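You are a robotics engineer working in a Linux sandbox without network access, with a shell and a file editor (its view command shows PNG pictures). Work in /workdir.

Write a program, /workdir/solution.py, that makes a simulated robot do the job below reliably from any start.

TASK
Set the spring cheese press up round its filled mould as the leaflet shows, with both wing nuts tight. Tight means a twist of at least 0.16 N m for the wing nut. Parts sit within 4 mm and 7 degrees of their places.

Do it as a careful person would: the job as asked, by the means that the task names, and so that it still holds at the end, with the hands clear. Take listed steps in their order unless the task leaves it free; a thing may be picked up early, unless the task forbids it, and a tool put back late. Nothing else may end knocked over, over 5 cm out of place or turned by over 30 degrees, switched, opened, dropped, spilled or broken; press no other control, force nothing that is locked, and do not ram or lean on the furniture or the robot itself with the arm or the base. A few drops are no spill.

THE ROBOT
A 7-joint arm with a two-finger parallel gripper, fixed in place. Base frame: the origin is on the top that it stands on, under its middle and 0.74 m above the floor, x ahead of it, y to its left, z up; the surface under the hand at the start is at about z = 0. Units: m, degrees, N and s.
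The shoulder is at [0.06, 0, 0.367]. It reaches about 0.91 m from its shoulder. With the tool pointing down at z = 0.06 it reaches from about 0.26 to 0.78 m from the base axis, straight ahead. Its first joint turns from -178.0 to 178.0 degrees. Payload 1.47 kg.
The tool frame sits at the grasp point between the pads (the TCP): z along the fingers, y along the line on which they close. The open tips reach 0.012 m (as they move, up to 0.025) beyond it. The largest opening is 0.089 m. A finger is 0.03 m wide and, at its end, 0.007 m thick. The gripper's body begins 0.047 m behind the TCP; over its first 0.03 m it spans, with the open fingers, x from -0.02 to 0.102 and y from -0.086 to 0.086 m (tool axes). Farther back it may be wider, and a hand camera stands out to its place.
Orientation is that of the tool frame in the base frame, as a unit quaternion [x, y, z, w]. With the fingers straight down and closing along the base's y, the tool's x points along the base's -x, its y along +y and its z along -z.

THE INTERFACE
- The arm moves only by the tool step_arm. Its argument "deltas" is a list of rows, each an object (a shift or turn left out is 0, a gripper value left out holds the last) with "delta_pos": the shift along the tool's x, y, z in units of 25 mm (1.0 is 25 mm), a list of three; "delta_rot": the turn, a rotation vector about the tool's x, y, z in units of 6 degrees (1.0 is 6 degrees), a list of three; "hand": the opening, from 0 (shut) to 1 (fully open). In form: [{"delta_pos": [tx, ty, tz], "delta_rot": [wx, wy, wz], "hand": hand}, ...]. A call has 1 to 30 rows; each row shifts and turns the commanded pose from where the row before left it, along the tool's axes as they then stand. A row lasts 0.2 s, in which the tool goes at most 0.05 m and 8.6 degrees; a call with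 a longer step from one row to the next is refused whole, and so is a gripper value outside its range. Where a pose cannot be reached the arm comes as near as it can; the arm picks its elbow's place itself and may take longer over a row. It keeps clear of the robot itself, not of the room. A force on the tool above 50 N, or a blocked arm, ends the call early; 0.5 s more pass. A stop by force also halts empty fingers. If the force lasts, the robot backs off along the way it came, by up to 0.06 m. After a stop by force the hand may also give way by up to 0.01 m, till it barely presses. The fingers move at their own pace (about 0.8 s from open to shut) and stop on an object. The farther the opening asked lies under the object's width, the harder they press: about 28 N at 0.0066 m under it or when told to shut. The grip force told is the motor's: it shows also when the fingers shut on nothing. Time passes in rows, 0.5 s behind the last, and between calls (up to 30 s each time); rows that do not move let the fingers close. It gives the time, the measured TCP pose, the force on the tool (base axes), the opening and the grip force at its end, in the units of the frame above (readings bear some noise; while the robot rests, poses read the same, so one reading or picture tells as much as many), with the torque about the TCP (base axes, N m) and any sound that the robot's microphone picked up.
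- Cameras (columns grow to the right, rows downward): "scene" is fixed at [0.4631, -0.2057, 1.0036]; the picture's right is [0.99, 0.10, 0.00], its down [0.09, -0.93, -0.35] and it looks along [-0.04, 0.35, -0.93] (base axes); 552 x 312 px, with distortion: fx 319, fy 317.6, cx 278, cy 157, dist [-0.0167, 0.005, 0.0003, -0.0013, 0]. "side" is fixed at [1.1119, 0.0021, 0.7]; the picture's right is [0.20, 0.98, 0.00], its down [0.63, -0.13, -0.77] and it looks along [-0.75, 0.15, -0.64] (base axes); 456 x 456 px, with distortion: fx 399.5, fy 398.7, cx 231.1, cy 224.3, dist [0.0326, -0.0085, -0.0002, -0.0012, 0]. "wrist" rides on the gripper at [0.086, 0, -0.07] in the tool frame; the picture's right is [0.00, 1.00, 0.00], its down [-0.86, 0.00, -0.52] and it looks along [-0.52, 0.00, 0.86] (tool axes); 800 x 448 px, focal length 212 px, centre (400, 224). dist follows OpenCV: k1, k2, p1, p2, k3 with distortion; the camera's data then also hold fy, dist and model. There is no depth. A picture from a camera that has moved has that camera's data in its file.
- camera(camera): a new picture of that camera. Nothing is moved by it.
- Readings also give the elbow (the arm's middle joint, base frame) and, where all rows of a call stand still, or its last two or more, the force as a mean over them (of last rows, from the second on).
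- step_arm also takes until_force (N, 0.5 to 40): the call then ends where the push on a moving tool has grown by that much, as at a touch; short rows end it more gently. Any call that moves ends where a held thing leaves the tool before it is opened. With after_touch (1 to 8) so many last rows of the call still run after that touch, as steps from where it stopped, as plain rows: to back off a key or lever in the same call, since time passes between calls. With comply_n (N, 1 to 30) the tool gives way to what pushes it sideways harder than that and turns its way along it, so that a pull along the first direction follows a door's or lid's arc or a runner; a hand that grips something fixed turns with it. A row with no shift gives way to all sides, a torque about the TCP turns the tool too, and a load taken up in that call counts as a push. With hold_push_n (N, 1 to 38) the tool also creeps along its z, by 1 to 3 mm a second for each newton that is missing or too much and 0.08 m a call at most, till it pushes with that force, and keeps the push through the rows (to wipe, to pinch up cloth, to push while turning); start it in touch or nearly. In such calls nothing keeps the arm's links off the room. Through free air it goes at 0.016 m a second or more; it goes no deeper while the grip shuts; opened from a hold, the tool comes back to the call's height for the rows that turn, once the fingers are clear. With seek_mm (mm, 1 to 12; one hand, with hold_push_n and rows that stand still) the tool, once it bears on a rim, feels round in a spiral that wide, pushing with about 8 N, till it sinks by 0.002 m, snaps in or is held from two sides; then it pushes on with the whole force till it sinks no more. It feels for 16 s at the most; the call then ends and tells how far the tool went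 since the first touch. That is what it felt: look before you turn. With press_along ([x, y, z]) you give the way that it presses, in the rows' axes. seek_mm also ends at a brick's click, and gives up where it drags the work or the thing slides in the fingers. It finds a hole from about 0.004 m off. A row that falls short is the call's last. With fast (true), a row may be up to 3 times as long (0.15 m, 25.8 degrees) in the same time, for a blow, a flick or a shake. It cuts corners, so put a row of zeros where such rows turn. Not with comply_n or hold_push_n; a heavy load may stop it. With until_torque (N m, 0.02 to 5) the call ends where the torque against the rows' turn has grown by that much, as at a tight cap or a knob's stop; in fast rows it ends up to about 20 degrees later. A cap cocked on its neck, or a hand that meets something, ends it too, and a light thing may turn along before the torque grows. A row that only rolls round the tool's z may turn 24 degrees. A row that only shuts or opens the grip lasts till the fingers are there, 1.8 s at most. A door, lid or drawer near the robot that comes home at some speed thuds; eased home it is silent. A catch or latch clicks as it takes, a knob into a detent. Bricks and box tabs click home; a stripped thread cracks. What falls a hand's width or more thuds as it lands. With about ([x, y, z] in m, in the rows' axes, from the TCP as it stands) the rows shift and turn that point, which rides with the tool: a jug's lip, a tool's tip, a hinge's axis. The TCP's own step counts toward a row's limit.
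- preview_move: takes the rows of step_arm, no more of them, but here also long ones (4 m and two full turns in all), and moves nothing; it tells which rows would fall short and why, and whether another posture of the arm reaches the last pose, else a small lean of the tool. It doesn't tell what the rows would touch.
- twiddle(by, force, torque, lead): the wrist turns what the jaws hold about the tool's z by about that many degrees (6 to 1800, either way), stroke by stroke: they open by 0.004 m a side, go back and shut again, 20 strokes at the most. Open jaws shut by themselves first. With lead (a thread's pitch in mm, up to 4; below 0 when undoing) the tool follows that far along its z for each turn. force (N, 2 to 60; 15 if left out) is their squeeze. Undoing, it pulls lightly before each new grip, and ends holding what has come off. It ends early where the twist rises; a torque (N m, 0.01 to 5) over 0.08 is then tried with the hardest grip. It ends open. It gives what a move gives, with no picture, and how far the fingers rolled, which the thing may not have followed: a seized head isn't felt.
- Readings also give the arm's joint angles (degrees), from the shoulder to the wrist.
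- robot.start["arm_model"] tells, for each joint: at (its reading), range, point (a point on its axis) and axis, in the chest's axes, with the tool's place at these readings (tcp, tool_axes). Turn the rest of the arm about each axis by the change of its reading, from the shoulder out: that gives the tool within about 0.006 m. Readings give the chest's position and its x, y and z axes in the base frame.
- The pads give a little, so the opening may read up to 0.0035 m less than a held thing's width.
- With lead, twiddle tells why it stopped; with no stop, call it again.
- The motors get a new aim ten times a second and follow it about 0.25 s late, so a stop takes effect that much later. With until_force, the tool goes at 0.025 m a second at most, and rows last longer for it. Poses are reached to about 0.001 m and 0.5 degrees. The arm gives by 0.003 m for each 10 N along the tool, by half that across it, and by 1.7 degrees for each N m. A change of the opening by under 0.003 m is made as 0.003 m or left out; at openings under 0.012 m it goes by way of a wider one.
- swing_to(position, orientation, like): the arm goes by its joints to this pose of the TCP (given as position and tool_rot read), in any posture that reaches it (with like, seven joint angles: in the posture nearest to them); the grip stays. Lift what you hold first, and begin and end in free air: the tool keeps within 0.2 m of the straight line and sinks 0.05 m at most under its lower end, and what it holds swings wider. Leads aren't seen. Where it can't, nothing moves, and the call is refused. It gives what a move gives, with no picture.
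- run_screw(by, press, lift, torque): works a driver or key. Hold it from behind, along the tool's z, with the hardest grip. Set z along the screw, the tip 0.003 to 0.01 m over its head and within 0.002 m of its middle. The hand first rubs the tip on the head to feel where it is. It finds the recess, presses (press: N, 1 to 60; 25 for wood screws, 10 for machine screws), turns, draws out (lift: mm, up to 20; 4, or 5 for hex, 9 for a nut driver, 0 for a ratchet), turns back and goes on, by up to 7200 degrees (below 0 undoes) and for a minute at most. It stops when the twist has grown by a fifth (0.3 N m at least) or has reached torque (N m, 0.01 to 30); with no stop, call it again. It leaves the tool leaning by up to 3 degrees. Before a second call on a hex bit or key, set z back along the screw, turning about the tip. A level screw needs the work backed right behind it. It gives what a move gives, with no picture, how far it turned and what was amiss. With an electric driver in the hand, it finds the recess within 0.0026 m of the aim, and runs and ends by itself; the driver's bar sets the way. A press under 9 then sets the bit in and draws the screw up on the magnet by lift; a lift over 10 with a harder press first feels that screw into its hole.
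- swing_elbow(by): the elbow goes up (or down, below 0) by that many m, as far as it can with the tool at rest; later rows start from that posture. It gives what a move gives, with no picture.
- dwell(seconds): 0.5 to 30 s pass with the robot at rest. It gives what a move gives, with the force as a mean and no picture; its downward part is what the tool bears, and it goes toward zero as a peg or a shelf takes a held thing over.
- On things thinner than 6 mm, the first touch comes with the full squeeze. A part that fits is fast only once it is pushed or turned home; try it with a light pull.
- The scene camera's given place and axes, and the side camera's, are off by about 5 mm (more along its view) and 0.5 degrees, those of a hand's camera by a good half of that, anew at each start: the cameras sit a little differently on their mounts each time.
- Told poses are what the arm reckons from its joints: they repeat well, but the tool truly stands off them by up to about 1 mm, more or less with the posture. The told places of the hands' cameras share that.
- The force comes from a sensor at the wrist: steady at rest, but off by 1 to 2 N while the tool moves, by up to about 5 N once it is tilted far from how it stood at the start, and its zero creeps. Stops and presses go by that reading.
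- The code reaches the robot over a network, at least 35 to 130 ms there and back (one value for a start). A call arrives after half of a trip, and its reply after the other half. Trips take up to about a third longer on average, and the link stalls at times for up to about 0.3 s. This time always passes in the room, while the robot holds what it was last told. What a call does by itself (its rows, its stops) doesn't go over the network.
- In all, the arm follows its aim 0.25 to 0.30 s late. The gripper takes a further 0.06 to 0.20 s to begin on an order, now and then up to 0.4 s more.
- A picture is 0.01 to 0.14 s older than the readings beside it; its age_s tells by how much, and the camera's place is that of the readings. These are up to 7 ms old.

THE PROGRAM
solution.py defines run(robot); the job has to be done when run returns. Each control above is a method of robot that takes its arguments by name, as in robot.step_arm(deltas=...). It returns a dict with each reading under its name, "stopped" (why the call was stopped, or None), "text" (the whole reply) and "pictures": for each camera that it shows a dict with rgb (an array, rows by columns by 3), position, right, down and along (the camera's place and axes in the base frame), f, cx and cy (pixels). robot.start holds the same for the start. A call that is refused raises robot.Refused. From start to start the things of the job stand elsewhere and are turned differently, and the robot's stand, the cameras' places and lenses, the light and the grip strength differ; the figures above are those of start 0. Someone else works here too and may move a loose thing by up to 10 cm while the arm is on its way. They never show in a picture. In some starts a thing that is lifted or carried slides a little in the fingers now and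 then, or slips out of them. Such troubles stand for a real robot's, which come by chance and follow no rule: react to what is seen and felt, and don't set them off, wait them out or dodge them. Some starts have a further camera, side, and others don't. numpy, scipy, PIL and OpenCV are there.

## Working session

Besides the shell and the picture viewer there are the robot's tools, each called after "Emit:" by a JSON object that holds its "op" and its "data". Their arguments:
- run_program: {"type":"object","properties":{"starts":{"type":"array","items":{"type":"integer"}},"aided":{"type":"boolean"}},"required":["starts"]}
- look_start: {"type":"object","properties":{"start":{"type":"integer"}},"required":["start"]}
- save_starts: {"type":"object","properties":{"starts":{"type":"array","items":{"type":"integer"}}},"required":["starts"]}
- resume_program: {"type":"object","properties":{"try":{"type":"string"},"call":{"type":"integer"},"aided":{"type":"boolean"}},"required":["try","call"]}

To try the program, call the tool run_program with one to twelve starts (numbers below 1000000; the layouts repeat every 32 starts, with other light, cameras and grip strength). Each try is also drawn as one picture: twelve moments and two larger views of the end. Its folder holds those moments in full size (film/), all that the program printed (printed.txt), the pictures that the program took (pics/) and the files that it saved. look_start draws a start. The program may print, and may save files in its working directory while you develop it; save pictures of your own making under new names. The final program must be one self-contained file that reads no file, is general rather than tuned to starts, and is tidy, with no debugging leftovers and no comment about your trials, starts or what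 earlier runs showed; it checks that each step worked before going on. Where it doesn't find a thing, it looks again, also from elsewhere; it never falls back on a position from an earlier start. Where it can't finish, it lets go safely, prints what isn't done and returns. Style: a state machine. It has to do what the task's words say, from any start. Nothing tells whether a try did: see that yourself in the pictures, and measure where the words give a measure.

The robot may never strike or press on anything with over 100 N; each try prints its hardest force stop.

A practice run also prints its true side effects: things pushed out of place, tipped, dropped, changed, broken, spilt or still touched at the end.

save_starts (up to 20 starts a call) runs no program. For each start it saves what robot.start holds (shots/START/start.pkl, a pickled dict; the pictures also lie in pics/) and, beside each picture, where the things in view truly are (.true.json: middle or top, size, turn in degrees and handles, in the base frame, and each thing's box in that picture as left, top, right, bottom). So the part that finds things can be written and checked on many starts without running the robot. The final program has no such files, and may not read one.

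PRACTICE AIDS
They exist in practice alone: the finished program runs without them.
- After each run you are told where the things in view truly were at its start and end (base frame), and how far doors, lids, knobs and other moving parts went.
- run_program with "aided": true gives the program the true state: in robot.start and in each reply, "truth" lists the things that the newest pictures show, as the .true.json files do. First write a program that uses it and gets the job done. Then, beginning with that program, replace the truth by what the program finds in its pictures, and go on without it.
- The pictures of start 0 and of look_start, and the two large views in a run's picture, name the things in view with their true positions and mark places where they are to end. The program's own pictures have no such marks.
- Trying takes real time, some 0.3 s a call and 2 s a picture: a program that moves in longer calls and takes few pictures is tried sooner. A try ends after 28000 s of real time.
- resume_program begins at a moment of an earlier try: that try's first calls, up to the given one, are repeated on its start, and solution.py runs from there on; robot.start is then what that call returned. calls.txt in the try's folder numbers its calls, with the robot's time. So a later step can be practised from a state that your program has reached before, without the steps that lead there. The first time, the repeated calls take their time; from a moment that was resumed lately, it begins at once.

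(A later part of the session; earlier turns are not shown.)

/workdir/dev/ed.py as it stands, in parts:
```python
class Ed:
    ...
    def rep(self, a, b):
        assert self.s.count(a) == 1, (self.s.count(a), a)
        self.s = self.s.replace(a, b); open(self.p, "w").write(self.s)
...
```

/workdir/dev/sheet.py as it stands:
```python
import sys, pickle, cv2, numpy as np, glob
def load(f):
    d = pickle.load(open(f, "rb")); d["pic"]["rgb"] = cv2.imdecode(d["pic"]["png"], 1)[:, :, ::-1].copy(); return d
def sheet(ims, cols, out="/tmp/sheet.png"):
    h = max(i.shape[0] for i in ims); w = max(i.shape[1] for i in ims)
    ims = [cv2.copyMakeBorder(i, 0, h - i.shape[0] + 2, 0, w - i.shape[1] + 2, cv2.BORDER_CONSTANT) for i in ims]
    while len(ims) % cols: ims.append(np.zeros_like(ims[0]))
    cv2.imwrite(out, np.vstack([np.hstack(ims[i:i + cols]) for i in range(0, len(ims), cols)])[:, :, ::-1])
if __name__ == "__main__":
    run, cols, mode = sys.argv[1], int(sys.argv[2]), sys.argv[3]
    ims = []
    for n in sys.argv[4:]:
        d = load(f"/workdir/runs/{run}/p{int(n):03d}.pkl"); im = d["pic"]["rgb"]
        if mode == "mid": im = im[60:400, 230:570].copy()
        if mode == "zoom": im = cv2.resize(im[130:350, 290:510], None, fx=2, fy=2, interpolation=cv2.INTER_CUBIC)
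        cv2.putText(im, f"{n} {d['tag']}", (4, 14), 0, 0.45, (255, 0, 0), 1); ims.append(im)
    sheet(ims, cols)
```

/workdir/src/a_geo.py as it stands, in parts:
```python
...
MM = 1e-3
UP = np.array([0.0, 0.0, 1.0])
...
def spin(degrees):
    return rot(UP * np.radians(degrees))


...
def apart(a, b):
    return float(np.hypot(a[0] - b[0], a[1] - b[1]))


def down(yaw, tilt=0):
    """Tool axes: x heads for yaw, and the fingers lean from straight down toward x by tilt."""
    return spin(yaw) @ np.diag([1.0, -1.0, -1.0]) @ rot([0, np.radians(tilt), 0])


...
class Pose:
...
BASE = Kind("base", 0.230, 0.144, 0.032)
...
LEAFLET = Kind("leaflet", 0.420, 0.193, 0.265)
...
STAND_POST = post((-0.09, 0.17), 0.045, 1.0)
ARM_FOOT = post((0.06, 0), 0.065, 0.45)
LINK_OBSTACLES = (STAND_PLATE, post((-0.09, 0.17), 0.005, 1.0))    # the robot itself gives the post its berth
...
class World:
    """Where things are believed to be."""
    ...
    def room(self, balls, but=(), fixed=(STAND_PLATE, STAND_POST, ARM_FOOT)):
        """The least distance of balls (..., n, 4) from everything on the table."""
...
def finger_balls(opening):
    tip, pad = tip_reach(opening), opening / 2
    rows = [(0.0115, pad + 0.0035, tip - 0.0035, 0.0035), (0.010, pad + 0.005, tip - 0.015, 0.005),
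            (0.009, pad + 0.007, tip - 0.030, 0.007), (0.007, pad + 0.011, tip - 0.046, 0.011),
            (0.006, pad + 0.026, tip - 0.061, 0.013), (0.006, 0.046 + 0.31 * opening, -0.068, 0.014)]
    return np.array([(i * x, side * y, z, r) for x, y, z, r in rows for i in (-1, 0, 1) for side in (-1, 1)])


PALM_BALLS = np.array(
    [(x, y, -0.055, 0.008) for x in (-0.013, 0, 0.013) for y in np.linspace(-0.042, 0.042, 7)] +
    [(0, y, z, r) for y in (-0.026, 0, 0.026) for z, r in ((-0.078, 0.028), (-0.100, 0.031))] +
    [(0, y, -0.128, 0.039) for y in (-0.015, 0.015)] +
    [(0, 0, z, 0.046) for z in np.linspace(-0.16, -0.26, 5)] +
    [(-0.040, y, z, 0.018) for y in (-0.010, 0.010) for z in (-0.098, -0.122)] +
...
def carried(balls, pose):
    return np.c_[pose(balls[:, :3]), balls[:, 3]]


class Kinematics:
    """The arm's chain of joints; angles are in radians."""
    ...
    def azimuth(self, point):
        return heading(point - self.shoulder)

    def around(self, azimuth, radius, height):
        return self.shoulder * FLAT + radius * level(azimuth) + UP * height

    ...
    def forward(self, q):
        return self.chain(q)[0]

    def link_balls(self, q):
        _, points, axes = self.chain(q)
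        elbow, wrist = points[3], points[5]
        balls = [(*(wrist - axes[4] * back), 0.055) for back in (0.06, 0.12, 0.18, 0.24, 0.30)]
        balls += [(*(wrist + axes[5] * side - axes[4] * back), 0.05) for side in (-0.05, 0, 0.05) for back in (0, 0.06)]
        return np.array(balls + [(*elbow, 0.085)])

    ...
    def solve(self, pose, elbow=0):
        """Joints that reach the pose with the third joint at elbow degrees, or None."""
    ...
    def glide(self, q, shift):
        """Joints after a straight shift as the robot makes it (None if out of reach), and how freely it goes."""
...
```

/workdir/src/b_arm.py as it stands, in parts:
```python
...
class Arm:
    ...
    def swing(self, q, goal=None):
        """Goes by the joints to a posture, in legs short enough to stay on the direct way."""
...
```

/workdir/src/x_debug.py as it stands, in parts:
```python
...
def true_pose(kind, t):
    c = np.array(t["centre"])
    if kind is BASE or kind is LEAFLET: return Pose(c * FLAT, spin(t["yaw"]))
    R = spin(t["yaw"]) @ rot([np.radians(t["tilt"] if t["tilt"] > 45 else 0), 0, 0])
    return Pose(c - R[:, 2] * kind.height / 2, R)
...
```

View /workdir/runs/025_start137/film.png

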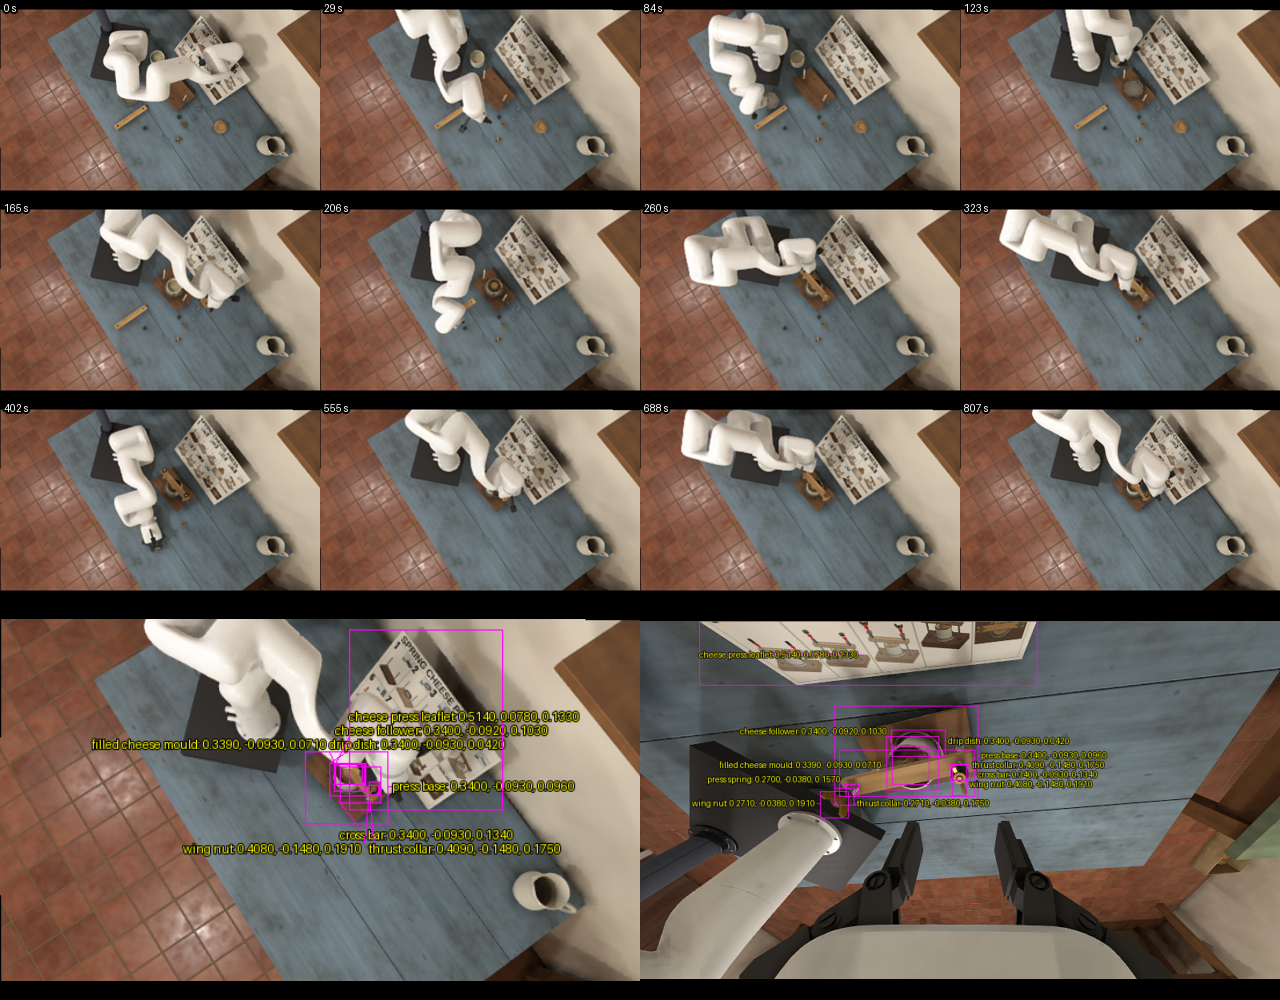

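```bash
cd /workdir && cat > dev/b11.py <<'EOF'
from h import *
for s in range(32):
    st = pickle.load(open(f"/workdir/shots/{s}/start.pkl","rb"))
    kin = Kinematics(st); q = np.radians(st["joint angles"]); p0 = kin.forward(q)
    q1,_ = kin.glide(q, UP*max(0,0.33-p0.p[2]))
    if q1 is None: print(s,"no glide"); q1=q
    start = kin.azimuth(p0.p); middle, roll = np.clip(start,-25,25), np.copysign(155,q1[6])
    turn = (-45,0,45)[::1 if start<middle else -1][0]
    pose = Pose(kin.around(middle+turn,0.38,0.33), down(middle+turn-roll)); q2 = kin.solve(pose)
    balls = np.vstack([finger_balls(0.089), PALM_BALLS])
    low=[];rad=[];ll=[]
    for t in np.linspace(0,1,40):
        qq=q1+(q2-q1)*t; P=kin.forward(qq); b=carried(balls,P); low.append((b[:,2]-b[:,3]).min()); rad.append(apart(P.p,kin.shoulder)); L=kin.link_balls(qq); ll.append((L[:,2]-L[:,3]).min())
    print(s, np.round(st["joint angles"]).astype(int), np.round(p0.p,2), "lean %.0f"%(180-p0.lean), "az %.0f"%start, "low %.3f maxrad %.2f links %.2f"%(min(low),max(rad),min(ll)))
EOF
cd dev && python3 b11.py
```

```text
0 [  64  -13    7  133    2   60 -111] [0.19 0.37 0.31] lean 0 az 71 low 0.318 maxrad 0.40 links 0.53
1 [-57 -25   4 148   2  58 126] [ 0.26 -0.26  0.29] lean 0 az -52 low 0.318 maxrad 0.38 links 0.53
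2 [   9    4   19  118   -2   58 -152] [0.49 0.22 0.29] lean 0 az 27 low 0.318 maxrad 0.48 links 0.53
3 [  91  -36  -67  129  -35   70 -138] [0.45 0.09 0.31] lean 0 az 13 low 0.318 maxrad 0.40 links 0.53
4 [ 13   7 -24 123   4  51 166] [ 0.53 -0.09  0.25] lean 0 az -11 low 0.318 maxrad 0.48 links 0.53
5 [-94 -51  66 124  45  85 135] [ 0.46 -0.05  0.34] lean 0 az -7 low 0.318 maxrad 0.40 links 0.48
6 [-65 -16   5 131   2  65 119] [ 0.26 -0.33  0.34] lean 0 az -59 low 0.318 maxrad 0.39 links 0.53
7 [-43 -12  10 127   2  65 146] [ 0.41 -0.22  0.34] lean 0 az -32 low 0.318 maxrad 0.41 links 0.53
8 [  51  -13  -19  125   -4   67 -145] [0.41 0.21 0.35] lean 0 az 31 low 0.318 maxrad 0.41 links 0.53
9 [-59 -22   4 145   2  57 124] [ 0.26 -0.28  0.29] lean 0 az -55 low 0.318 maxrad 0.38 links 0.53
10 [-62   2  31 124  -2  54 150] [ 0.46 -0.24  0.28] lean 0 az -31 low 0.317 maxrad 0.46 links 0.53
11 [  90  -35  -68  131  -35   68 -140] [0.46 0.08 0.3 ] lean 0 az 12 low 0.318 maxrad 0.40 links 0.53
12 [  50    7    6  115   -1   58 -123] [0.34 0.41 0.29] lean 0 az 56 low 0.318 maxrad 0.49 links 0.53
13 [  87  -31  -71  134  -34   62 -144] [0.46 0.07 0.28] lean 0 az 10 low 0.318 maxrad 0.40 links 0.53
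14 [  24    4   11  116   -1   60 -144] [0.46 0.28 0.31] lean 0 az 35 low 0.318 maxrad 0.48 links 0.53
15 [  52  -11    6  132    1   60 -123] [0.28 0.34 0.31] lean 0 az 58 low 0.318 maxrad 0.41 links 0.53
16 [  76  -35  -71  133  -37   66 -154] [ 0.46 -0.02  0.28] lean 0 az -3 low 0.318 maxrad 0.40 links 0.53
17 [  54  -12  -20  128   -4   63 -144] [0.41 0.22 0.33] lean 0 az 33 low 0.318 maxrad 0.41 links 0.53
18 [  54  -26    6  144    3   61 -122] [0.22 0.29 0.31] lean 0 az 61 low 0.318 maxrad 0.38 links 0.53
19 [  92  -30  -69  132  -31   63 -138] [0.45 0.12 0.29] lean 0 az 17 low 0.318 maxrad 0.41 links 0.53
20 [  79  -37  -72  133  -39   65 -151] [ 0.46 -0.01  0.28] lean 0 az -2 low 0.318 maxrad 0.40 links 0.53
21 [-58 -10  29 133   6  55 147] [ 0.42 -0.2   0.29] lean 0 az -28 low 0.318 maxrad 0.41 links 0.53
22 [-52   4  -3 122   0  53 126] [ 0.34 -0.38  0.26] lean 0 az -54 low 0.318 maxrad 0.47 links 0.53
23 [-109  -52   72  129   50   79  120] [ 0.44 -0.14  0.3 ] lean 0 az -21 low 0.318 maxrad 0.41 links 0.48
24 [-64 -17  34 138  11  57 142] [ 0.39 -0.18  0.29] lean 0 az -29 low 0.318 maxrad 0.38 links 0.53
25 [-97 -53  67 126  48  84 131] [ 0.46 -0.07  0.33] lean 0 az -9 low 0.318 maxrad 0.40 links 0.48
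26 [  73  -29  -48  130  -22   72 -144] [0.42 0.11 0.36] lean 0 az 17 low 0.318 maxrad 0.38 links 0.53
27 [-89 -16   4 129   1  66  94] [ 0.1  -0.39  0.35] lean 0 az -84 low 0.318 maxrad 0.39 links 0.53
28 [  61  -20    7  136    3   64 -114] [0.19 0.34 0.33] lean 0 az 69 low 0.318 maxrad 0.38 links 0.53
29 [-19  -4 -12 124  -1  60 150] [ 0.44 -0.23  0.31] lean 0 az -31 low 0.318 maxrad 0.44 links 0.53
30 [  63  -32  -32  139  -18   69 -139] [0.36 0.14 0.34] lean 0 az 25 low 0.318 maxrad 0.38 links 0.53
31 [ 100  -44  -75  123  -44   76 -136] [0.49 0.07 0.31] lean 0 az 10 low 0.318 maxrad 0.43 links 0.50
```

```bash
cd /workdir/dev && cat > b12.py <<'EOF'
from h import *
st = pickle.load(open(f"/workdir/shots/9/start.pkl","rb")); kin = Kinematics(st)
q1=np.radians([-82,41,98,113,-42,78,-151]); q2=np.radians([43,-17,0,134,0,63,-155])
w=World(); w.leaflet.pose=Pose(np.array([0.514,0.075,0]),spin(-45))
balls = np.vstack([finger_balls(0.089), PALM_BALLS])
for t in np.linspace(0,1,13):
    qq=q1+(q2-q1)*t; P=kin.forward(qq); b=carried(balls,P); L=kin.link_balls(qq)
    print("%.2f"%t, np.round(P.p,3), "lean %.0f"%(180-P.lean), "low %.3f room %.3f links %.3f"%((b[:,2]-b[:,3]).min(), w.room(b,fixed=()), w.room(L,fixed=())))
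EOF
python3 b12.py; for r in /workdir/runs/02[0-5]_*; do echo -n "$(basename $r) "; grep -m1 set_jaws $r/log.txt | sed 's/.*p \[/[/; s/e \[.*w 0.08../ /' ; done
```

```text
0.00 [ 0.53 -0.02  0.33] lean 0 low 0.318 room 0.094 links 0.182
0.08 [0.52 0.03 0.29] lean 7 low 0.275 room 0.056 links 0.139
0.17 [0.49 0.06 0.26] lean 12 low 0.241 room 0.032 links 0.107
0.25 [0.47 0.09 0.24] lean 17 low 0.216 room 0.016 links 0.085
0.33 [0.46 0.11 0.23] lean 20 low 0.201 room 0.003 links 0.071
0.42 [0.44 0.13 0.22] lean 22 low 0.195 room -0.005 links 0.064
0.50 [0.42 0.14 0.22] lean 23 low 0.197 room -0.007 links 0.062
0.58 [0.41 0.16 0.23] lean 22 low 0.206 room -0.005 links 0.065
0.67 [0.4  0.18 0.25] lean 20 low 0.221 room 0.002 links 0.072
0.75 [0.39 0.2  0.27] lean 17 low 0.241 room 0.013 links 0.084
0.83 [0.38 0.22 0.29] lean 12 low 0.265 room 0.028 links 0.099
0.92 [0.36 0.24 0.31] lean 7 low 0.291 room 0.046 links 0.117
1.00 [0.34 0.26 0.33] lean 0 low 0.317 room 0.055 links 0.138
020_start0 [0.191  0.3744 0.3136]   [  64  -13    7  133    2   60 -111]   
020_start11 [0.4548 0.0834 0.3017]  [  90  -35  -68  131  -35   68 -140]   
020_start4 [ 0.5262 -0.0913  0.252 ]  [ 13   7 -24 123   4  51 166]   
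020_start9 [ 0.2576 -0.2827  0.2892]   [-59 -22   4 145   2  57 124]   
021_start13 [0.4577 0.0679 0.276 ]   [  87  -31  -71  134  -34   62 -144]   
021_start14 [0.455  0.2793 0.3049]   [  24    4   11  116   -1   60 -144]   
021_start15 [0.2772 0.3429 0.3106]   [  52  -11    6  132    1   60 -123]   
021_start16 [ 0.462  -0.0196  0.2845]   [  76  -35  -71  133  -37   66 -154]   
021_start17 [0.4062 0.2224 0.3331]   [  54  -12  -20  128   -4   63 -144]   
021_start18 [0.2235 0.2935 0.3108]   [  54  -26    6  144    3   61 -122]   
021_start19 [0.4473 0.12   0.2891]   [  92  -30  -69  132  -31   63 -138]   
021_start20 [ 0.4634 -0.0117  0.2767]   [  79  -37  -72  133  -39   65 -151]   
021_start22 [ 0.3362 -0.3822  0.2645]   [-52   4  -3 123   0  53 126]   
021_start23 [ 0.4395 -0.1449  0.2955]   [-109  -52   72  129   50   79  120]   
021_start24 [ 0.3948 -0.184   0.2879]   [-64 -17  34 138  11  57 142]   
021_start9 [ 0.2576 -0.2827  0.2892]   [-59 -22   4 145   2  57 124]   
022_start19 [0.4473 0.12   0.2891]   [  92  -30  -69  132  -31   63 -138]   
022_start20 [ 0.4634 -0.0117  0.2767]   [  79  -37  -72  133  -39   65 -151]   
022_start25 [ 0.4578 -0.0662  0.3318]   [-97 -53  67 126  48  84 131]   
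022_start26 [0.4227 0.1084 0.3585]  [  73  -29  -48  130  -22   72 -144]   
022_start27 [ 0.0985 -0.3898  0.3504]   [-89 -16   4 129   1  66  94]   
022_start28 [0.1928 0.3414 0.3313]   [  61  -20    7  136    3   64 -114]   
022_start29 [ 0.438  -0.2291  0.3119]   [-19  -4 -12 124  -1  60 150]   
022_start30 [0.3642 0.1448 0.3406]   [  63  -32  -32  139  -18   69 -139]   
022_start31 [0.4858 0.0714 0.3098]   [ 100  -44  -75  123  -44   76 -136]   
022_start9 [ 0.2576 -0.2827  0.2892]   [-59 -22   4 145   2  57 124]   
023_start19 [0.4473 0.12   0.2891]   [  92  -30  -69  132  -31   63 -138]   
023_start26 [0.4227 0.1084 0.3585]  [  73  -29  -48  130  -22   72 -144]   
023_start30 [0.3642 0.1448 0.3406]   [  63  -32  -32  139  -18   69 -139]   
024_start45 [0.2997 0.3852 0.3196]   [  52   -2    6  121    0   62 -122]   
024_start57 [0.4428 0.1334 0.298 ]   [  94  -30  -67  131  -31   65 -136]   
024_start61 [0.2653 0.2658 0.3111]   [  45  -26    7  144    3   61 -131]   
025_start128 [0.2255 0.2802 0.2927]   [  53  -26    6  148    3   58 -123]   
025_start129 [-0.0973 -0.4824  0.3182]   [-106    8   -2  109    0   63   72]   
025_start130 [ 0.482  -0.2293  0.2525]   [-27   7  -2 121   0  52 151]   
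025_start131 [0.1687 0.3978 0.3094]   [  69  -10    6  130    1   59 -106]   
025_start132 [0.2591 0.378  0.3096]   [  56   -7    6  128    1   59 -118]   
025_start133 [0.5236 0.0187 0.3499]   [ 106  -57  -73  111  -54   92 -138]   
025_start134 [ 0.45   -0.1098  0.3465]   [-103  -50   66  124   45   85  127]   
025_start135 [0.4038 0.186  0.3106]   [  57  -16  -26  134   -8   60 -145]   
025_start136 [0.4157 0.2034 0.3563]   [  60  -14  -28  125   -7   68 -144]   
025_start137 [ 0.5344 -0.0166  0.2512]   [ -78   44   88  119  -48   68 -148]   
025_start138 [ 0.4545 -0.087   0.288 ]   [-101  -55   72  130   52   80  126]   
025_start139 [0.4841 0.2022 0.2511]   [  10    5   15  124   -2   51 -153]   
```

Emit:
{"op": "save_starts", "data": {"starts": [137,160,161,162,163,164,165,166,167,168,169,170,171,172,173,174,175,176,177,178]}}

```text
shots/137: start.pkl, pics/000_scene.true.json, pics/000_wrist.true.json, pics/000_side.true.json
shots/160: start.pkl, pics/000_scene.true.json, pics/000_wrist.true.json, pics/000_side.true.json
shots/161: start.pkl, pics/000_scene.true.json, pics/000_wrist.true.json, pics/000_side.true.json
shots/162: start.pkl, pics/000_scene.true.json, pics/000_wrist.true.json, pics/000_side.true.json
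shots/163: start.pkl, pics/000_scene.true.json, pics/000_wrist.true.json, pics/000_side.true.json
shots/164: start.pkl, pics/000_scene.true.json, pics/000_wrist.true.json, pics/000_side.true.json
shots/165: start.pkl, pics/000_scene.true.json, pics/000_wrist.true.json, pics/000_side.true.json
shots/166: start.pkl, pics/000_scene.true.json, pics/000_wrist.true.json, pics/000_side.true.json
shots/167: start.pkl, pics/000_scene.true.json, pics/000_wrist.true.json, pics/000_side.true.json
shots/168: start.pkl, pics/000_scene.true.json, pics/000_wrist.true.json, pics/000_side.true.json
shots/169: start.pkl, pics/000_scene.true.json, pics/000_wrist.true.json, pics/000_side.true.json
shots/170: start.pkl, pics/000_scene.true.json, pics/000_wrist.true.json, pics/000_side.true.json
shots/171: start.pkl, pics/000_scene.true.json, pics/000_wrist.true.json, pics/000_side.true.json
shots/172: start.pkl, pics/000_scene.true.json, pics/000_wrist.true.json, pics/000_side.true.json
shots/173: start.pkl, pics/000_scene.true.json, pics/000_wrist.true.json, pics/000_side.true.json
shots/174: start.pkl, pics/000_scene.true.json, pics/000_wrist.true.json, pics/000_side.true.json
shots/175: start.pkl, pics/000_scene.true.json, pics/000_wrist.true.json, pics/000_side.true.json
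shots/176: start.pkl, pics/000_scene.true.json, pics/000_wrist.true.json, pics/000_side.true.json
shots/177: start.pkl, pics/000_scene.true.json, pics/000_wrist.true.json, pics/000_side.true.json
shots/178: start.pkl, pics/000_scene.true.json, pics/000_wrist.true.json, pics/000_side.true.json
```

Emit:
{"op": "save_starts", "data": {"starts": [179,180,181,182,183,184,185,186,187,188,189,190,191,192,193,194,195,196,197,198]}}

```text
shots/179: start.pkl, pics/000_scene.true.json, pics/000_wrist.true.json, pics/000_side.true.json
shots/180: start.pkl, pics/000_scene.true.json, pics/000_wrist.true.json, pics/000_side.true.json
shots/181: start.pkl, pics/000_scene.true.json, pics/000_wrist.true.json, pics/000_side.true.json
shots/182: start.pkl, pics/000_scene.true.json, pics/000_wrist.true.json, pics/000_side.true.json
shots/183: start.pkl, pics/000_scene.true.json, pics/000_wrist.true.json, pics/000_side.true.json
shots/184: start.pkl, pics/000_scene.true.json, pics/000_wrist.true.json, pics/000_side.true.json
shots/185: start.pkl, pics/000_scene.true.json, pics/000_wrist.true.json, pics/000_side.true.json
shots/186: start.pkl, pics/000_scene.true.json, pics/000_wrist.true.json, pics/000_side.true.json
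shots/187: start.pkl, pics/000_scene.true.json, pics/000_wrist.true.json, pics/000_side.true.json
shots/188: start.pkl, pics/000_scene.true.json, pics/000_wrist.true.json, pics/000_side.true.json
shots/189: start.pkl, pics/000_scene.true.json, pics/000_wrist.true.json, pics/000_side.true.json
shots/190: start.pkl, pics/000_scene.true.json, pics/000_wrist.true.json, pics/000_side.true.json
shots/191: start.pkl, pics/000_scene.true.json, pics/000_wrist.true.json, pics/000_side.true.json
shots/192: start.pkl, pics/000_scene.true.json, pics/000_wrist.true.json, pics/000_side.true.json
shots/193: start.pkl, pics/000_scene.true.json, pics/000_wrist.true.json, pics/000_side.true.json
shots/194: start.pkl, pics/000_scene.true.json, pics/000_wrist.true.json, pics/000_side.true.json
shots/195: start.pkl, pics/000_scene.true.json, pics/000_wrist.true.json, pics/000_side.true.json
shots/196: start.pkl, pics/000_scene.true.json, pics/000_wrist.true.json, pics/000_side.true.json
shots/197: start.pkl, pics/000_scene.true.json, pics/000_wrist.true.json, pics/000_side.true.json
shots/198: start.pkl, pics/000_scene.true.json, pics/000_wrist.true.json, pics/000_side.true.json
```

Emit:
{"op": "save_starts", "data": {"starts": [199,200,201,202,203,204,205,206,207,208,209,210,211,212,213,214,215,216,217,218]}}

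```text
shots/199: start.pkl, pics/000_scene.true.json, pics/000_wrist.true.json, pics/000_side.true.json
shots/200: start.pkl, pics/000_scene.true.json, pics/000_wrist.true.json, pics/000_side.true.json
shots/201: start.pkl, pics/000_scene.true.json, pics/000_wrist.true.json, pics/000_side.true.json
shots/202: start.pkl, pics/000_scene.true.json, pics/000_wrist.true.json, pics/000_side.true.json
shots/203: start.pkl, pics/000_scene.true.json, pics/000_wrist.true.json, pics/000_side.true.json
shots/204: start.pkl, pics/000_scene.true.json, pics/000_wrist.true.json, pics/000_side.true.json
shots/205: start.pkl, pics/000_scene.true.json, pics/000_wrist.true.json, pics/000_side.true.json
shots/206: start.pkl, pics/000_scene.true.json, pics/000_wrist.true.json, pics/000_side.true.json
shots/207: start.pkl, pics/000_scene.true.json, pics/000_wrist.true.json, pics/000_side.true.json
shots/208: start.pkl, pics/000_scene.true.json, pics/000_wrist.true.json, pics/000_side.true.json
shots/209: start.pkl, pics/000_scene.true.json, pics/000_wrist.true.json, pics/000_side.true.json
shots/210: start.pkl, pics/000_scene.true.json, pics/000_wrist.true.json, pics/000_side.true.json
shots/211: start.pkl, pics/000_scene.true.json, pics/000_wrist.true.json, pics/000_side.true.json
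shots/212: start.pkl, pics/000_scene.true.json, pics/000_wrist.true.json, pics/000_side.true.json
shots/213: start.pkl, pics/000_scene.true.json, pics/000_wrist.true.json, pics/000_side.true.json
shots/214: start.pkl, pics/000_scene.true.json, pics/000_wrist.true.json, pics/000_side.true.json
shots/215: start.pkl, pics/000_scene.true.json, pics/000_wrist.true.json, pics/000_side.true.json
shots/216: start.pkl, pics/000_scene.true.json, pics/000_wrist.true.json, pics/000_side.true.json
shots/217: start.pkl, pics/000_scene.true.json, pics/000_wrist.true.json, pics/000_side.true.json
shots/218: start.pkl, pics/000_scene.true.json, pics/000_wrist.true.json, pics/000_side.true.json
```

```bash
cd /workdir/dev && cat > b13.py <<'EOF'
from h import *
def truth(s):
    T={}
    for f in glob.glob(f"/workdir/shots/{s}/pics/*.true.json"):
        j=json.load(open(f)); j=j if isinstance(j,list) else j.get("things",j.get("truth",j))
        for t in j: T[t["name"]]=t
    return T
S=sorted((int(os.path.basename(d)) for d in glob.glob("/workdir/shots/*")), key=lambda s:(s%32,s))
for s in S:
    st = pickle.load(open(f"/workdir/shots/{s}/start.pkl","rb")); T=truth(s)
    b=T.get("press base"); l=T.get("cheese press leaflet"); m=T.get("filled cheese mould")
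    f=lambda t: "-" if t is None else f"{t['centre'][0]:.2f},{t['centre'][1]:.2f},{t['yaw']:.0f}"
    print(s%32, s, np.round(st["joint angles"]).astype(int), np.round(st["position"],2), "base",f(b),"leaf",f(l),"mould",f(m))
EOF
python3 b13.py
```

```text
0 0 [  64  -13    7  133    2   60 -111] [0.19 0.37 0.31] base 0.37,0.31,-88 leaf 0.43,0.56,0 mould 0.14,0.37,-176
0 160 [  68  -31  -41  147  -23   59 -138] [0.37 0.13 0.28] base 0.37,0.31,-88 leaf - mould 0.14,0.37,-176
0 192 [  50  -28    6  140    3   68 -126] [0.24 0.28 0.35] base 0.37,0.31,-88 leaf 0.43,0.56,0 mould 0.14,0.37,-176
1 1 [-57 -25   4 148   2  58 126] [ 0.26 -0.26  0.29] base 0.28,-0.42,-93 leaf 0.56,-0.39,-92 mould 0.34,-0.18,-76
1 161 [-58  -5   2 132   0  53 125] [ 0.3  -0.34  0.27] base 0.28,-0.42,-93 leaf 0.56,-0.39,-92 mould 0.34,-0.18,-76
1 193 [-102   10   -5  115    1   55   73] [-0.08 -0.48  0.26] base 0.28,-0.42,-93 leaf - mould 0.34,-0.18,-76
2 2 [   9    4   19  118   -2   58 -152] [0.49 0.22 0.29] base 0.44,0.16,4 leaf 0.55,0.47,0 mould 0.20,0.28,8
2 162 [-45 -11  18 132   4  58 151] [ 0.43 -0.18  0.3 ] base 0.44,0.16,4 leaf - mould 0.20,0.28,8
2 194 [  36    3    7  111    0   66 -136] [0.41 0.34 0.34] base 0.44,0.16,4 leaf 0.55,0.47,0 mould 0.20,0.28,8
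3 3 [  91  -36  -67  129  -35   70 -138] [0.45 0.09 0.31] base 0.40,0.36,1 leaf - mould 0.19,0.38,10
3 163 [-96 -52  74 131  51  76 132] [ 0.46 -0.05  0.28] base 0.40,0.36,1 leaf - mould 0.19,0.38,10
3 195 [  36   -5    6  128    1   57 -138] [0.38 0.29 0.3 ] base 0.40,0.36,1 leaf 0.44,0.57,0 mould 0.19,0.38,10
4 4 [ 13   7 -24 123   4  51 166] [ 0.53 -0.09  0.25] base 0.42,0.20,7 leaf - mould 0.15,0.27,138
4 164 [  44  -14    6  130    2   63 -131] [0.31 0.31 0.33] base 0.42,0.20,7 leaf 0.41,0.46,-1 mould 0.15,0.27,138
4 196 [  52    4    7  120    0   57 -121] [0.31 0.41 0.29] base 0.42,0.20,7 leaf 0.41,0.46,-1 mould 0.15,0.27,138
5 5 [-94 -51  66 124  45  85 135] [ 0.46 -0.05  0.35] base 0.47,-0.06,-40 leaf 0.68,0.11,-40 mould 0.24,0.18,-127
5 165 [-48   8  16 121  -3  52 150] [ 0.47 -0.26  0.25] base 0.47,-0.06,-40 leaf 0.68,0.11,-40 mould 0.24,0.18,-127
5 197 [-60 -23   5 138   2  65 124] [ 0.27 -0.29  0.33] base 0.47,-0.06,-40 leaf - mould 0.24,0.18,-127
6 6 [-65 -16   5 131   2  65 119] [ 0.26 -0.34  0.34] base 0.48,-0.23,-45 leaf - mould 0.39,0.00,76
6 166 [  1   2 -24 128   1  50 156] [ 0.48 -0.17  0.25] base 0.48,-0.23,-45 leaf 0.69,-0.04,-42 mould 0.39,0.00,76
6 198 [-49 -11   6 141   2  50 136] [ 0.34 -0.26  0.26] base 0.48,-0.23,-45 leaf 0.69,-0.04,-42 mould 0.39,0.00,76
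7 7 [-43 -12  10 127   2  65 146] [ 0.41 -0.22  0.34] base 0.44,0.17,16 leaf - mould 0.22,0.21,-100
7 167 [  84  -48  -58  130  -40   82 -137] [0.43 0.05 0.35] base 0.44,0.17,16 leaf 0.41,0.40,0 mould 0.22,0.21,-100
7 199 [-18  -4 -12 125  -1  59 151] [ 0.44 -0.22  0.31] base 0.44,0.17,16 leaf - mould 0.22,0.21,-100
8 8 [  51  -13  -19  125   -4   67 -145] [0.41 0.21 0.35] base 0.40,0.25,-8 leaf 0.39,0.51,3 mould 0.19,0.31,136
8 168 [  85  -33  -73  134  -36   62 -146] [0.46 0.04 0.27] base 0.40,0.25,-8 leaf - mould 0.19,0.31,136
8 200 [-103  -50   66  125   45   84  127] [ 0.45 -0.11  0.34] base 0.40,0.25,-8 leaf - mould 0.19,0.31,136
9 9 [-59 -22   4 145   2  57 124] [ 0.26 -0.28  0.29] base 0.34,-0.10,-39 leaf - mould 0.21,0.06,-156
9 137 [ -78   44   88  119  -48   68 -148] [ 0.53 -0.02  0.25] base 0.34,-0.10,-39 leaf 0.51,0.07,-45 mould 0.21,0.06,-156
9 169 [ 64  49 -92 118  52  73 131] [ 0.52 -0.1   0.26] base 0.34,-0.10,-39 leaf 0.51,0.07,-45 mould 0.21,0.06,-156
9 201 [  94  -41  -64  124  -37   79 -135] [0.45 0.1  0.35] base 0.34,-0.10,-39 leaf 0.51,0.07,-45 mould 0.21,0.06,-156
10 10 [-62   2  31 124  -2  54 150] [ 0.46 -0.24  0.28] base 0.39,0.23,-2 leaf - mould 0.18,0.29,104
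10 170 [  80  -31  -70  134  -33   62 -150] [0.46 0.02 0.28] base 0.39,0.23,-2 leaf - mould 0.18,0.29,104
10 202 [  36    4    7  114    0   62 -136] [0.42 0.33 0.32] base 0.39,0.23,-2 leaf 0.34,0.50,5 mould 0.18,0.29,104
11 11 [  90  -35  -68  131  -35   68 -140] [0.45 0.08 0.3 ] base 0.47,-0.18,-42 leaf 0.64,0.06,-46 mould 0.38,0.07,-41
11 171 [-75 -18   5 140   2  58 109] [ 0.19 -0.35  0.3 ] base 0.47,-0.18,-42 leaf - mould 0.38,0.07,-41
11 203 [-52 -21   6 138   2  63 132] [ 0.31 -0.26  0.32] base 0.47,-0.18,-42 leaf - mould 0.38,0.07,-41
12 12 [  50    7    6  115   -1   58 -123] [0.34 0.41 0.29] base 0.21,0.49,72 leaf 0.45,0.56,-90 mould 0.27,0.74,149
12 172 [  52  -24    7  145    3   58 -124] [0.23 0.29 0.3 ] base 0.21,0.49,72 leaf 0.45,0.56,-90 mould 0.27,0.74,149
12 204 [  28    3   10  114   -1   63 -141] [0.44 0.3  0.32] base 0.21,0.49,72 leaf 0.45,0.56,-90 mould 0.27,0.74,149
13 13 [  87  -31  -71  134  -34   62 -144] [0.46 0.07 0.28] base 0.44,0.17,-96 leaf 0.35,0.42,1 mould 0.21,0.22,1
13 173 [  70  -35  -49  147  -29   61 -138] [0.38 0.1  0.27] base 0.44,0.17,-96 leaf 0.35,0.42,1 mould 0.21,0.22,1
13 205 [-53 -18  15 133   5  65 138] [ 0.36 -0.23  0.34] base 0.44,0.17,-96 leaf - mould 0.21,0.22,1
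14 14 [  24    4   11  116   -1   60 -144] [0.46 0.28 0.3 ] base 0.33,0.29,5 leaf 0.35,0.57,0 mould 0.05,0.40,91
14 174 [  93  -37  -66  127  -35   73 -136] [0.45 0.11 0.33] base 0.33,0.29,5 leaf - mould 0.05,0.40,91
14 206 [  57    1    6  127    0   52 -116] [0.26 0.4  0.26] base 0.33,0.29,5 leaf 0.35,0.57,0 mould 0.05,0.40,91
15 15 [  52  -11    6  132    1   60 -123] [0.28 0.34 0.31] base 0.42,0.35,0 leaf 0.43,0.56,-4 mould 0.21,0.35,61
15 175 [  42  -24    7  146    3   58 -133] [0.28 0.26 0.29] base 0.42,0.35,0 leaf 0.43,0.56,-4 mould 0.21,0.35,61
15 207 [  68  -16    7  136    2   60 -107] [0.16 0.37 0.31] base 0.42,0.35,0 leaf 0.43,0.56,-4 mould 0.21,0.35,61
16 16 [  76  -35  -71  133  -37   66 -154] [ 0.46 -0.02  0.28] base 0.30,0.23,0 leaf - mould 0.06,0.32,36
16 176 [  54  -15    7  145    2   50 -121] [0.24 0.32 0.26] base 0.30,0.23,0 leaf 0.34,0.51,3 mould 0.06,0.32,36
16 208 [  40  -11   -4  126   -1   66 -143] [0.4  0.24 0.35] base 0.30,0.23,0 leaf 0.34,0.51,3 mould 0.06,0.32,36
17 17 [  54  -12  -20  128   -4   63 -144] [0.41 0.22 0.33] base 0.52,0.30,-4 leaf 0.54,0.52,-1 mould 0.19,0.36,-80
17 177 [  53  -40  -42  138  -26   75 -154] [0.39 0.01 0.35] base 0.52,0.30,-4 leaf - mould 0.19,0.36,-80
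17 209 [  51   -2    7  115    0   67 -123] [0.31 0.39 0.35] base 0.52,0.30,-4 leaf 0.54,0.52,-1 mould 0.19,0.36,-80
18 18 [  54  -26    6  144    3   61 -122] [0.22 0.29 0.31] base 0.45,0.13,0 leaf 0.46,0.37,0 mould 0.15,0.29,-34
18 178 [-105  -49   65  123   44   85  125] [ 0.45 -0.13  0.35] base 0.45,0.13,0 leaf - mould 0.15,0.29,-34
18 210 [-95 -52  75 132  52  75 133] [ 0.46 -0.05  0.27] base 0.45,0.13,0 leaf - mould 0.15,0.29,-34
19 19 [  92  -30  -69  132  -31   63 -138] [0.45 0.12 0.29] base 0.26,0.43,65 leaf - mould 0.07,0.32,-8
19 179 [  74    2    6  117    0   61 -100] [0.14 0.47 0.32] base 0.26,0.43,65 leaf 0.12,0.64,45 mould 0.07,0.32,-8
19 211 [ -58   36   84  120  -41   63 -134] [0.52 0.14 0.25] base 0.26,0.43,65 leaf - mould 0.07,0.32,-8
20 20 [  79  -37  -72  133  -39   65 -151] [ 0.46 -0.01  0.28] base 0.43,-0.04,-45 leaf 0.59,0.20,-46 mould 0.31,0.18,-145
20 180 [-53 -14  18 130   5  62 142] [ 0.39 -0.22  0.33] base 0.43,-0.04,-45 leaf - mould 0.31,0.18,-145
20 212 [  26    1    6  121    0   58 -147] [0.45 0.25 0.29] base 0.43,-0.04,-45 leaf 0.59,0.20,-46 mould 0.31,0.18,-145
21 21 [-58 -10  29 133   6  55 147] [ 0.42 -0.2   0.29] base 0.25,-0.30,107 leaf 0.56,-0.30,-88 mould 0.45,0.00,116
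21 181 [-84  -2   1 116   0  67  98] [ 0.12 -0.46  0.35] base 0.25,-0.30,107 leaf - mould 0.45,0.00,116
21 213 [-39 -11  10 130   2  60 150] [ 0.42 -0.2   0.32] base 0.25,-0.30,107 leaf 0.56,-0.30,-88 mould 0.45,0.00,116
22 22 [-52   4  -3 122   0  53 126] [ 0.34 -0.38  0.26] base 0.32,-0.41,-84 leaf 0.57,-0.37,-90 mould 0.37,-0.16,21
22 182 [-102   -3    0  127    0   56   78] [-0.03 -0.43  0.29] base 0.32,-0.41,-84 leaf - mould 0.37,-0.16,21
22 214 [-53 -25   5 138   2  67 130] [ 0.29 -0.26  0.34] base 0.32,-0.41,-84 leaf 0.57,-0.37,-90 mould 0.37,-0.16,21
23 23 [-109  -52   72  129   50   79  120] [ 0.44 -0.14  0.3 ] base 0.54,0.24,5 leaf - mould 0.27,0.32,132
23 183 [  22   -1    6  115    0   66 -152] [0.47 0.22 0.34] base 0.54,0.24,5 leaf 0.56,0.51,-3 mould 0.27,0.32,132
23 215 [ 106  -53  -75  112  -50   88 -138] [0.52 0.03 0.35] base 0.54,0.24,5 leaf - mould 0.27,0.32,132
24 24 [-64 -17  34 138  11  57 142] [ 0.39 -0.18  0.29] base 0.43,0.20,-5 leaf - mould 0.13,0.30,90
24 184 [ -74   42   88  120  -47   67 -144] [0.53 0.02 0.25] base 0.43,0.20,-5 leaf - mould 0.13,0.30,90
24 216 [  35    3    7  112    0   65 -138] [0.42 0.33 0.34] base 0.43,0.20,-5 leaf 0.55,0.45,1 mould 0.13,0.30,90
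25 25 [-97 -53  67 126  48  84 131] [ 0.46 -0.07  0.33] base 0.42,0.27,1 leaf - mould 0.13,0.38,9
25 185 [  51  -22    7  147    3   54 -125] [0.24 0.29 0.28] base 0.42,0.27,1 leaf 0.32,0.56,-4 mould 0.13,0.38,9
25 217 [  59  -11    6  124    1   67 -116] [0.23 0.38 0.36] base 0.42,0.27,1 leaf 0.32,0.56,-4 mould 0.13,0.38,9
26 26 [  73  -29  -48  130  -22   72 -144] [0.42 0.11 0.36] base 0.40,-0.14,-46 leaf 0.59,0.07,-44 mould 0.28,0.07,143
26 186 [-53 -26  14 152   8  53 135] [ 0.31 -0.2   0.26] base 0.40,-0.14,-46 leaf 0.59,0.07,-44 mould 0.28,0.07,143
26 218 [-54   4  -1 112   0  64 126] [ 0.35 -0.4   0.33] base 0.40,-0.14,-46 leaf - mould 0.28,0.07,143
27 27 [-89 -16   4 129   1  66  94] [ 0.1  -0.39  0.35] base 0.28,-0.40,-90 leaf - mould 0.34,-0.03,-143
27 187 [-109    1   -1  119    0   60   70] [-0.1  -0.44  0.31] base 0.28,-0.40,-90 leaf - mould 0.34,-0.03,-143
28 28 [  61  -20    7  136    3   64 -114] [0.19 0.34 0.33] base 0.47,0.25,-16 leaf 0.42,0.55,-2 mould 0.21,0.36,131
28 188 [  77  -32  -70  133  -34   64 -153] [0.46 0.   0.28] base 0.47,0.25,-16 leaf - mould 0.21,0.36,131
29 29 [-19  -4 -12 124  -1  60 150] [ 0.44 -0.23  0.31] base 0.56,0.12,142 leaf - mould 0.76,0.22,-178
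29 189 [-102  -54   67  126   48   85  126] [ 0.45 -0.09  0.33] base 0.56,0.12,142 leaf 0.77,-0.02,-134 mould 0.76,0.22,-178
30 30 [  63  -32  -32  139  -18   69 -139] [0.36 0.14 0.34] base 0.44,0.13,-1 leaf 0.41,0.39,-4 mould 0.12,0.28,-176
30 190 [ 67  50 -91 118  53  73 134] [ 0.53 -0.07  0.25] base 0.44,0.13,-1 leaf - mould 0.12,0.28,-176
31 31 [ 100  -44  -75  123  -44   76 -136] [0.49 0.07 0.31] base 0.50,0.16,-131 leaf 0.68,-0.06,-134 mould 0.72,0.30,-135
31 191 [-16   6  -7 121   1  52 156] [ 0.5  -0.19  0.26] base 0.50,0.16,-131 leaf 0.68,-0.06,-134 mould 0.72,0.30,-135
```

```bash
cd /workdir && cat dev/ed.py && python3 - <<'EOF'
import sys; sys.path.insert(0,'dev')
from ed import Ed
e=Ed('a_geo')
e.rep('''        return q, freedom
''','''        return q, freedom

    def level_way(self, q, goal):
        """Postures that hold the tool up at the goal's height where the direct way to it would sag."""
        postures = np.linspace(q, goal, 2 + int(np.abs(goal - q)[:6].max() / np.radians(25)))[1:-1]
        sags = [self.forward(goal).p[2] - self.forward(posture).p[2] for posture in postures]
        lifted = [self.glide(posture, UP * sag)[0] for posture, sag in zip(postures, sags) if sag > 5 * MM]
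        return [posture for posture in lifted if posture is not None]
''')
e=Ed('d_job')
e.rep('''            if q is not None:
                arm.swing(q, pose)
''','''            if q is not None:
                for posture in kin.level_way(arm.q, q):
                    arm.swing(posture)
                arm.swing(q, pose)
''')
EOF
cat > dev/b11.py <<'EOF'
from h import *
def truth(s):
    T={}
    for f in glob.glob(f"/workdir/shots/{s}/pics/*.true.json"):
        j=json.load(open(f)); j=j if isinstance(j,list) else j.get("things",j.get("truth",j))
        for t in j: T[t["name"]]=t
    return T
S=sorted((int(os.path.basename(d)) for d in glob.glob("/workdir/shots/*")), key=lambda s:(s%32,s))
lay={}
for s in S: lay.setdefault(s%32,{}).update(truth(s))
for r in glob.glob("/workdir/runs/02[0-5]_*"):
    s=int(r.split("start")[1])
    if "cheese press leaflet" not in lay[s%32]:
        for n in range(1,11):
            for t in pickle.load(open(f"{r}/p{n:03d}.pkl","rb"))["truth"]: lay[s%32].setdefault(t["name"],t)
W={}
for k,T in lay.items():
    w=World(); w.base.pose=true_pose(BASE,T["press base"])
    if "cheese press leaflet" in T: w.leaflet.pose=true_pose(LEAFLET,T["cheese press leaflet"])
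    else: print("no leaflet",k)
    W[k]=w
balls = np.vstack([finger_balls(0.089), PALM_BALLS])
for s in S:
    st = pickle.load(open(f"/workdir/shots/{s}/start.pkl","rb"))
    kin = Kinematics(st); q = np.radians(st["joint angles"]); p0 = kin.forward(q)
    q1,_ = kin.glide(q, UP*max(0,0.33-p0.p[2]))
    start = kin.azimuth(p0.p); middle, roll = np.clip(start,-25,25), np.copysign(155,q1[6])
    P=[q1]; n=0
    for turn in (-45,0,45)[::1 if start<middle else -1]:
        pose = Pose(kin.around(middle+turn,0.38,0.33), down(middle+turn-roll)); q2 = kin.solve(pose)
        way=kin.level_way(P[-1],q2); n+=len(way); P+=way+[q2]
    H=[];L=[]
    for a,b in zip(P,P[1:]):
        for t in np.linspace(0,1,15): H.append(carried(balls,kin.forward(a+(b-a)*t))); L.append(kin.link_balls(a+(b-a)*t))
    H=np.array(H);L=np.array(L)
    rooms={k:(w.room(H,fixed=(STAND_POST,ARM_FOOT)).min(), w.room(L,fixed=LINK_OBSTACLES).min()) for k,w in W.items()}
    own=rooms[s%32]; worst=min(rooms,key=lambda k:min(rooms[k]))
    if n or min(own)<0.04 or min(rooms[worst])<0.01:
        print(s, np.round(st["joint angles"]).astype(int), "extra",n, "low %.3f own %.3f %.3f"%((H[...,2]-H[...,3]).min(),*own), "worst layout",worst,np.round(np.array(rooms[worst])*1e3))
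EOF
cd dev && python3 b11.py
```

```text
class Ed:
    def __init__(self, name): self.p = f"/workdir/src/{name}.py"; self.s = open(self.p).read()
    def rep(self, a, b):
        assert self.s.count(a) == 1, (self.s.count(a), a)
        self.s = self.s.replace(a, b); open(self.p, "w").write(self.s)
    def between(self, a, b, new):
        i = self.s.index(a); j = self.s.index(b, i + 1)
        self.s = self.s[:i] + new + self.s[j:]; open(self.p, "w").write(self.s)
2 [   9    4   19  118   -2   58 -152] extra 0 low 0.318 own 0.126 0.105 worst layout 9 [-33.  45.]
194 [  36    3    7  111    0   66 -136] extra 0 low 0.318 own 0.126 0.105 worst layout 9 [-65.  30.]
163 [-96 -52  74 131  51  76 132] extra 0 low 0.318 own 0.157 -0.012 worst layout 0 [125. -12.]
195 [  36   -5    6  128    1   57 -138] extra 0 low 0.318 own 0.126 0.105 worst layout 9 [-7. 86.]
4 [ 13   7 -24 123   4  51 166] extra 0 low 0.318 own 0.126 0.100 worst layout 12 [-16.  56.]
196 [  52    4    7  120    0   57 -121] extra 0 low 0.318 own 0.087 0.105 worst layout 9 [-38.  45.]
5 [-94 -51  66 124  45  85 135] extra 0 low 0.318 own 0.125 -0.012 worst layout 0 [125. -12.]
200 [-103  -50   66  125   45   84  127] extra 0 low 0.318 own 0.138 0.000 worst layout 0 [125.   0.]
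137 [ -78   44   88  119  -48   68 -148] extra 4 low 0.295 own -0.008 0.052 worst layout 12 [-24.  15.]
169 [ 64  49 -92 118  52  73 131] extra 3 low 0.286 own 0.063 0.100 worst layout 12 [-30.  10.]
202 [  36    4    7  114    0   62 -136] extra 0 low 0.318 own 0.126 0.105 worst layout 9 [-64.  30.]
12 [  50    7    6  115   -1   58 -123] extra 0 low 0.318 own 0.070 0.105 worst layout 9 [-61.  24.]
204 [  28    3   10  114   -1   63 -141] extra 0 low 0.318 own 0.069 0.105 worst layout 9 [-59.  32.]
14 [  24    4   11  116   -1   60 -144] extra 0 low 0.318 own 0.125 0.106 worst layout 9 [-53.  34.]
206 [  57    1    6  127    0   52 -116] extra 0 low 0.318 own 0.125 0.105 worst layout 9 [-5. 72.]
209 [  51   -2    7  115    0   67 -123] extra 0 low 0.318 own 0.141 0.105 worst layout 9 [-31.  53.]
178 [-105  -49   65  123   44   85  125] extra 0 low 0.318 own 0.126 0.005 worst layout 0 [125.   5.]
210 [-95 -52  75 132  52  75 133] extra 0 low 0.318 own 0.127 -0.012 worst layout 0 [125. -12.]
179 [  74    2    6  117    0   61 -100] extra 0 low 0.318 own 0.125 0.105 worst layout 18 [-64.  40.]
211 [ -58   36   84  120  -41   63 -134] extra 5 low 0.300 own 0.120 0.103 worst layout 9 [-33.  39.]
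212 [  26    1    6  121    0   58 -147] extra 0 low 0.318 own 0.105 0.105 worst layout 9 [-32.  52.]
23 [-109  -52   72  129   50   79  120] extra 0 low 0.318 own 0.150 0.005 worst layout 0 [127.   5.]
183 [  22   -1    6  115    0   66 -152] extra 0 low 0.318 own 0.133 0.106 worst layout 9 [-23.  55.]
215 [ 106  -53  -75  112  -50   88 -138] extra 0 low 0.318 own 0.133 0.100 worst layout 12 [-11.  19.]
184 [ -74   42   88  120  -47   67 -144] extra 4 low 0.295 own 0.117 0.100 worst layout 12 [-24.  16.]
216 [  35    3    7  112    0   65 -138] extra 0 low 0.318 own 0.121 0.105 worst layout 9 [-63.  31.]
25 [-97 -53  67 126  48  84 131] extra 0 low 0.318 own 0.126 -0.012 worst layout 0 [125. -12.]
186 [-53 -26  14 152   8  53 135] extra 0 low 0.318 own 0.130 0.034 worst layout 0 [135.  34.]
189 [-102  -54   67  126   48   85  126] extra 0 low 0.318 own 0.118 -0.010 worst layout 0 [125. -10.]
190 [ 67  50 -91 118  53  73 134] extra 3 low 0.286 own 0.128 0.100 worst layout 12 [-32.   9.]
191 [-16   6  -7 121   1  52 156] extra 0 low 0.318 own 0.083 0.100 worst layout 12 [ 3. 68.]
```

```bash
cd /workdir && python3 - <<'EOF'
import sys; sys.path.insert(0,'dev')
from ed import Ed
e=Ed('a_geo')
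e.s=e.s[:e.s.index("    def level_way(")]+'''    def level_way(self, q, goal):
        """Postures that hold the tool at the goal's height and reach, where the direct way to it would sag."""
        end, way = self.forward(goal).p, []
        for posture in np.linspace(q, goal, 2 + int(np.abs(goal - q)[:6].max() / np.radians(25)))[1:-1]:
            place = self.forward(posture).p
            if place[2] < end[2] - 5 * MM:
                way.append(self.glide(posture, self.around(self.azimuth(place), apart(end, self.shoulder), end[2]) - place)[0])
        return [posture for posture in way if posture is not None]
'''
open(e.p,'w').write(e.s)
EOF
cd dev && sed -i 's/if n or min(own)<0.04 or min(rooms\[worst\])<0.01:/if n or min(own)<0.04:/' b11.py && python3 b11.py
```

```text
163 [-96 -52  74 131  51  76 132] extra 0 low 0.318 own 0.157 -0.012 worst layout 0 [125. -12.]
5 [-94 -51  66 124  45  85 135] extra 0 low 0.318 own 0.125 -0.012 worst layout 0 [125. -12.]
200 [-103  -50   66  125   45   84  127] extra 0 low 0.318 own 0.138 0.000 worst layout 0 [125.   0.]
137 [ -78   44   88  119  -48   68 -148] extra 4 low 0.272 own 0.003 0.066 worst layout 12 [-24.  26.]
169 [ 64  49 -92 118  52  73 131] extra 3 low 0.272 own 0.063 0.100 worst layout 12 [-15.  10.]
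178 [-105  -49   65  123   44   85  125] extra 0 low 0.318 own 0.126 0.005 worst layout 0 [125.   5.]
210 [-95 -52  75 132  52  75 133] extra 0 low 0.318 own 0.127 -0.012 worst layout 0 [125. -12.]
211 [ -58   36   84  120  -41   63 -134] extra 5 low 0.256 own 0.120 0.079 worst layout 12 [-7. 24.]
23 [-109  -52   72  129   50   79  120] extra 0 low 0.318 own 0.150 0.005 worst layout 0 [127.   5.]
184 [ -74   42   88  120  -47   67 -144] extra 4 low 0.269 own 0.102 0.100 worst layout 12 [-24.  21.]
25 [-97 -53  67 126  48  84 131] extra 0 low 0.318 own 0.126 -0.012 worst layout 0 [125. -12.]
186 [-53 -26  14 152   8  53 135] extra 0 low 0.318 own 0.130 0.034 worst layout 0 [135.  34.]
189 [-102  -54   67  126   48   85  126] extra 0 low 0.318 own 0.118 -0.010 worst layout 0 [125. -10.]
190 [ 67  50 -91 118  53  73 134] extra 3 low 0.273 own 0.128 0.100 worst layout 12 [-19.  10.]
```

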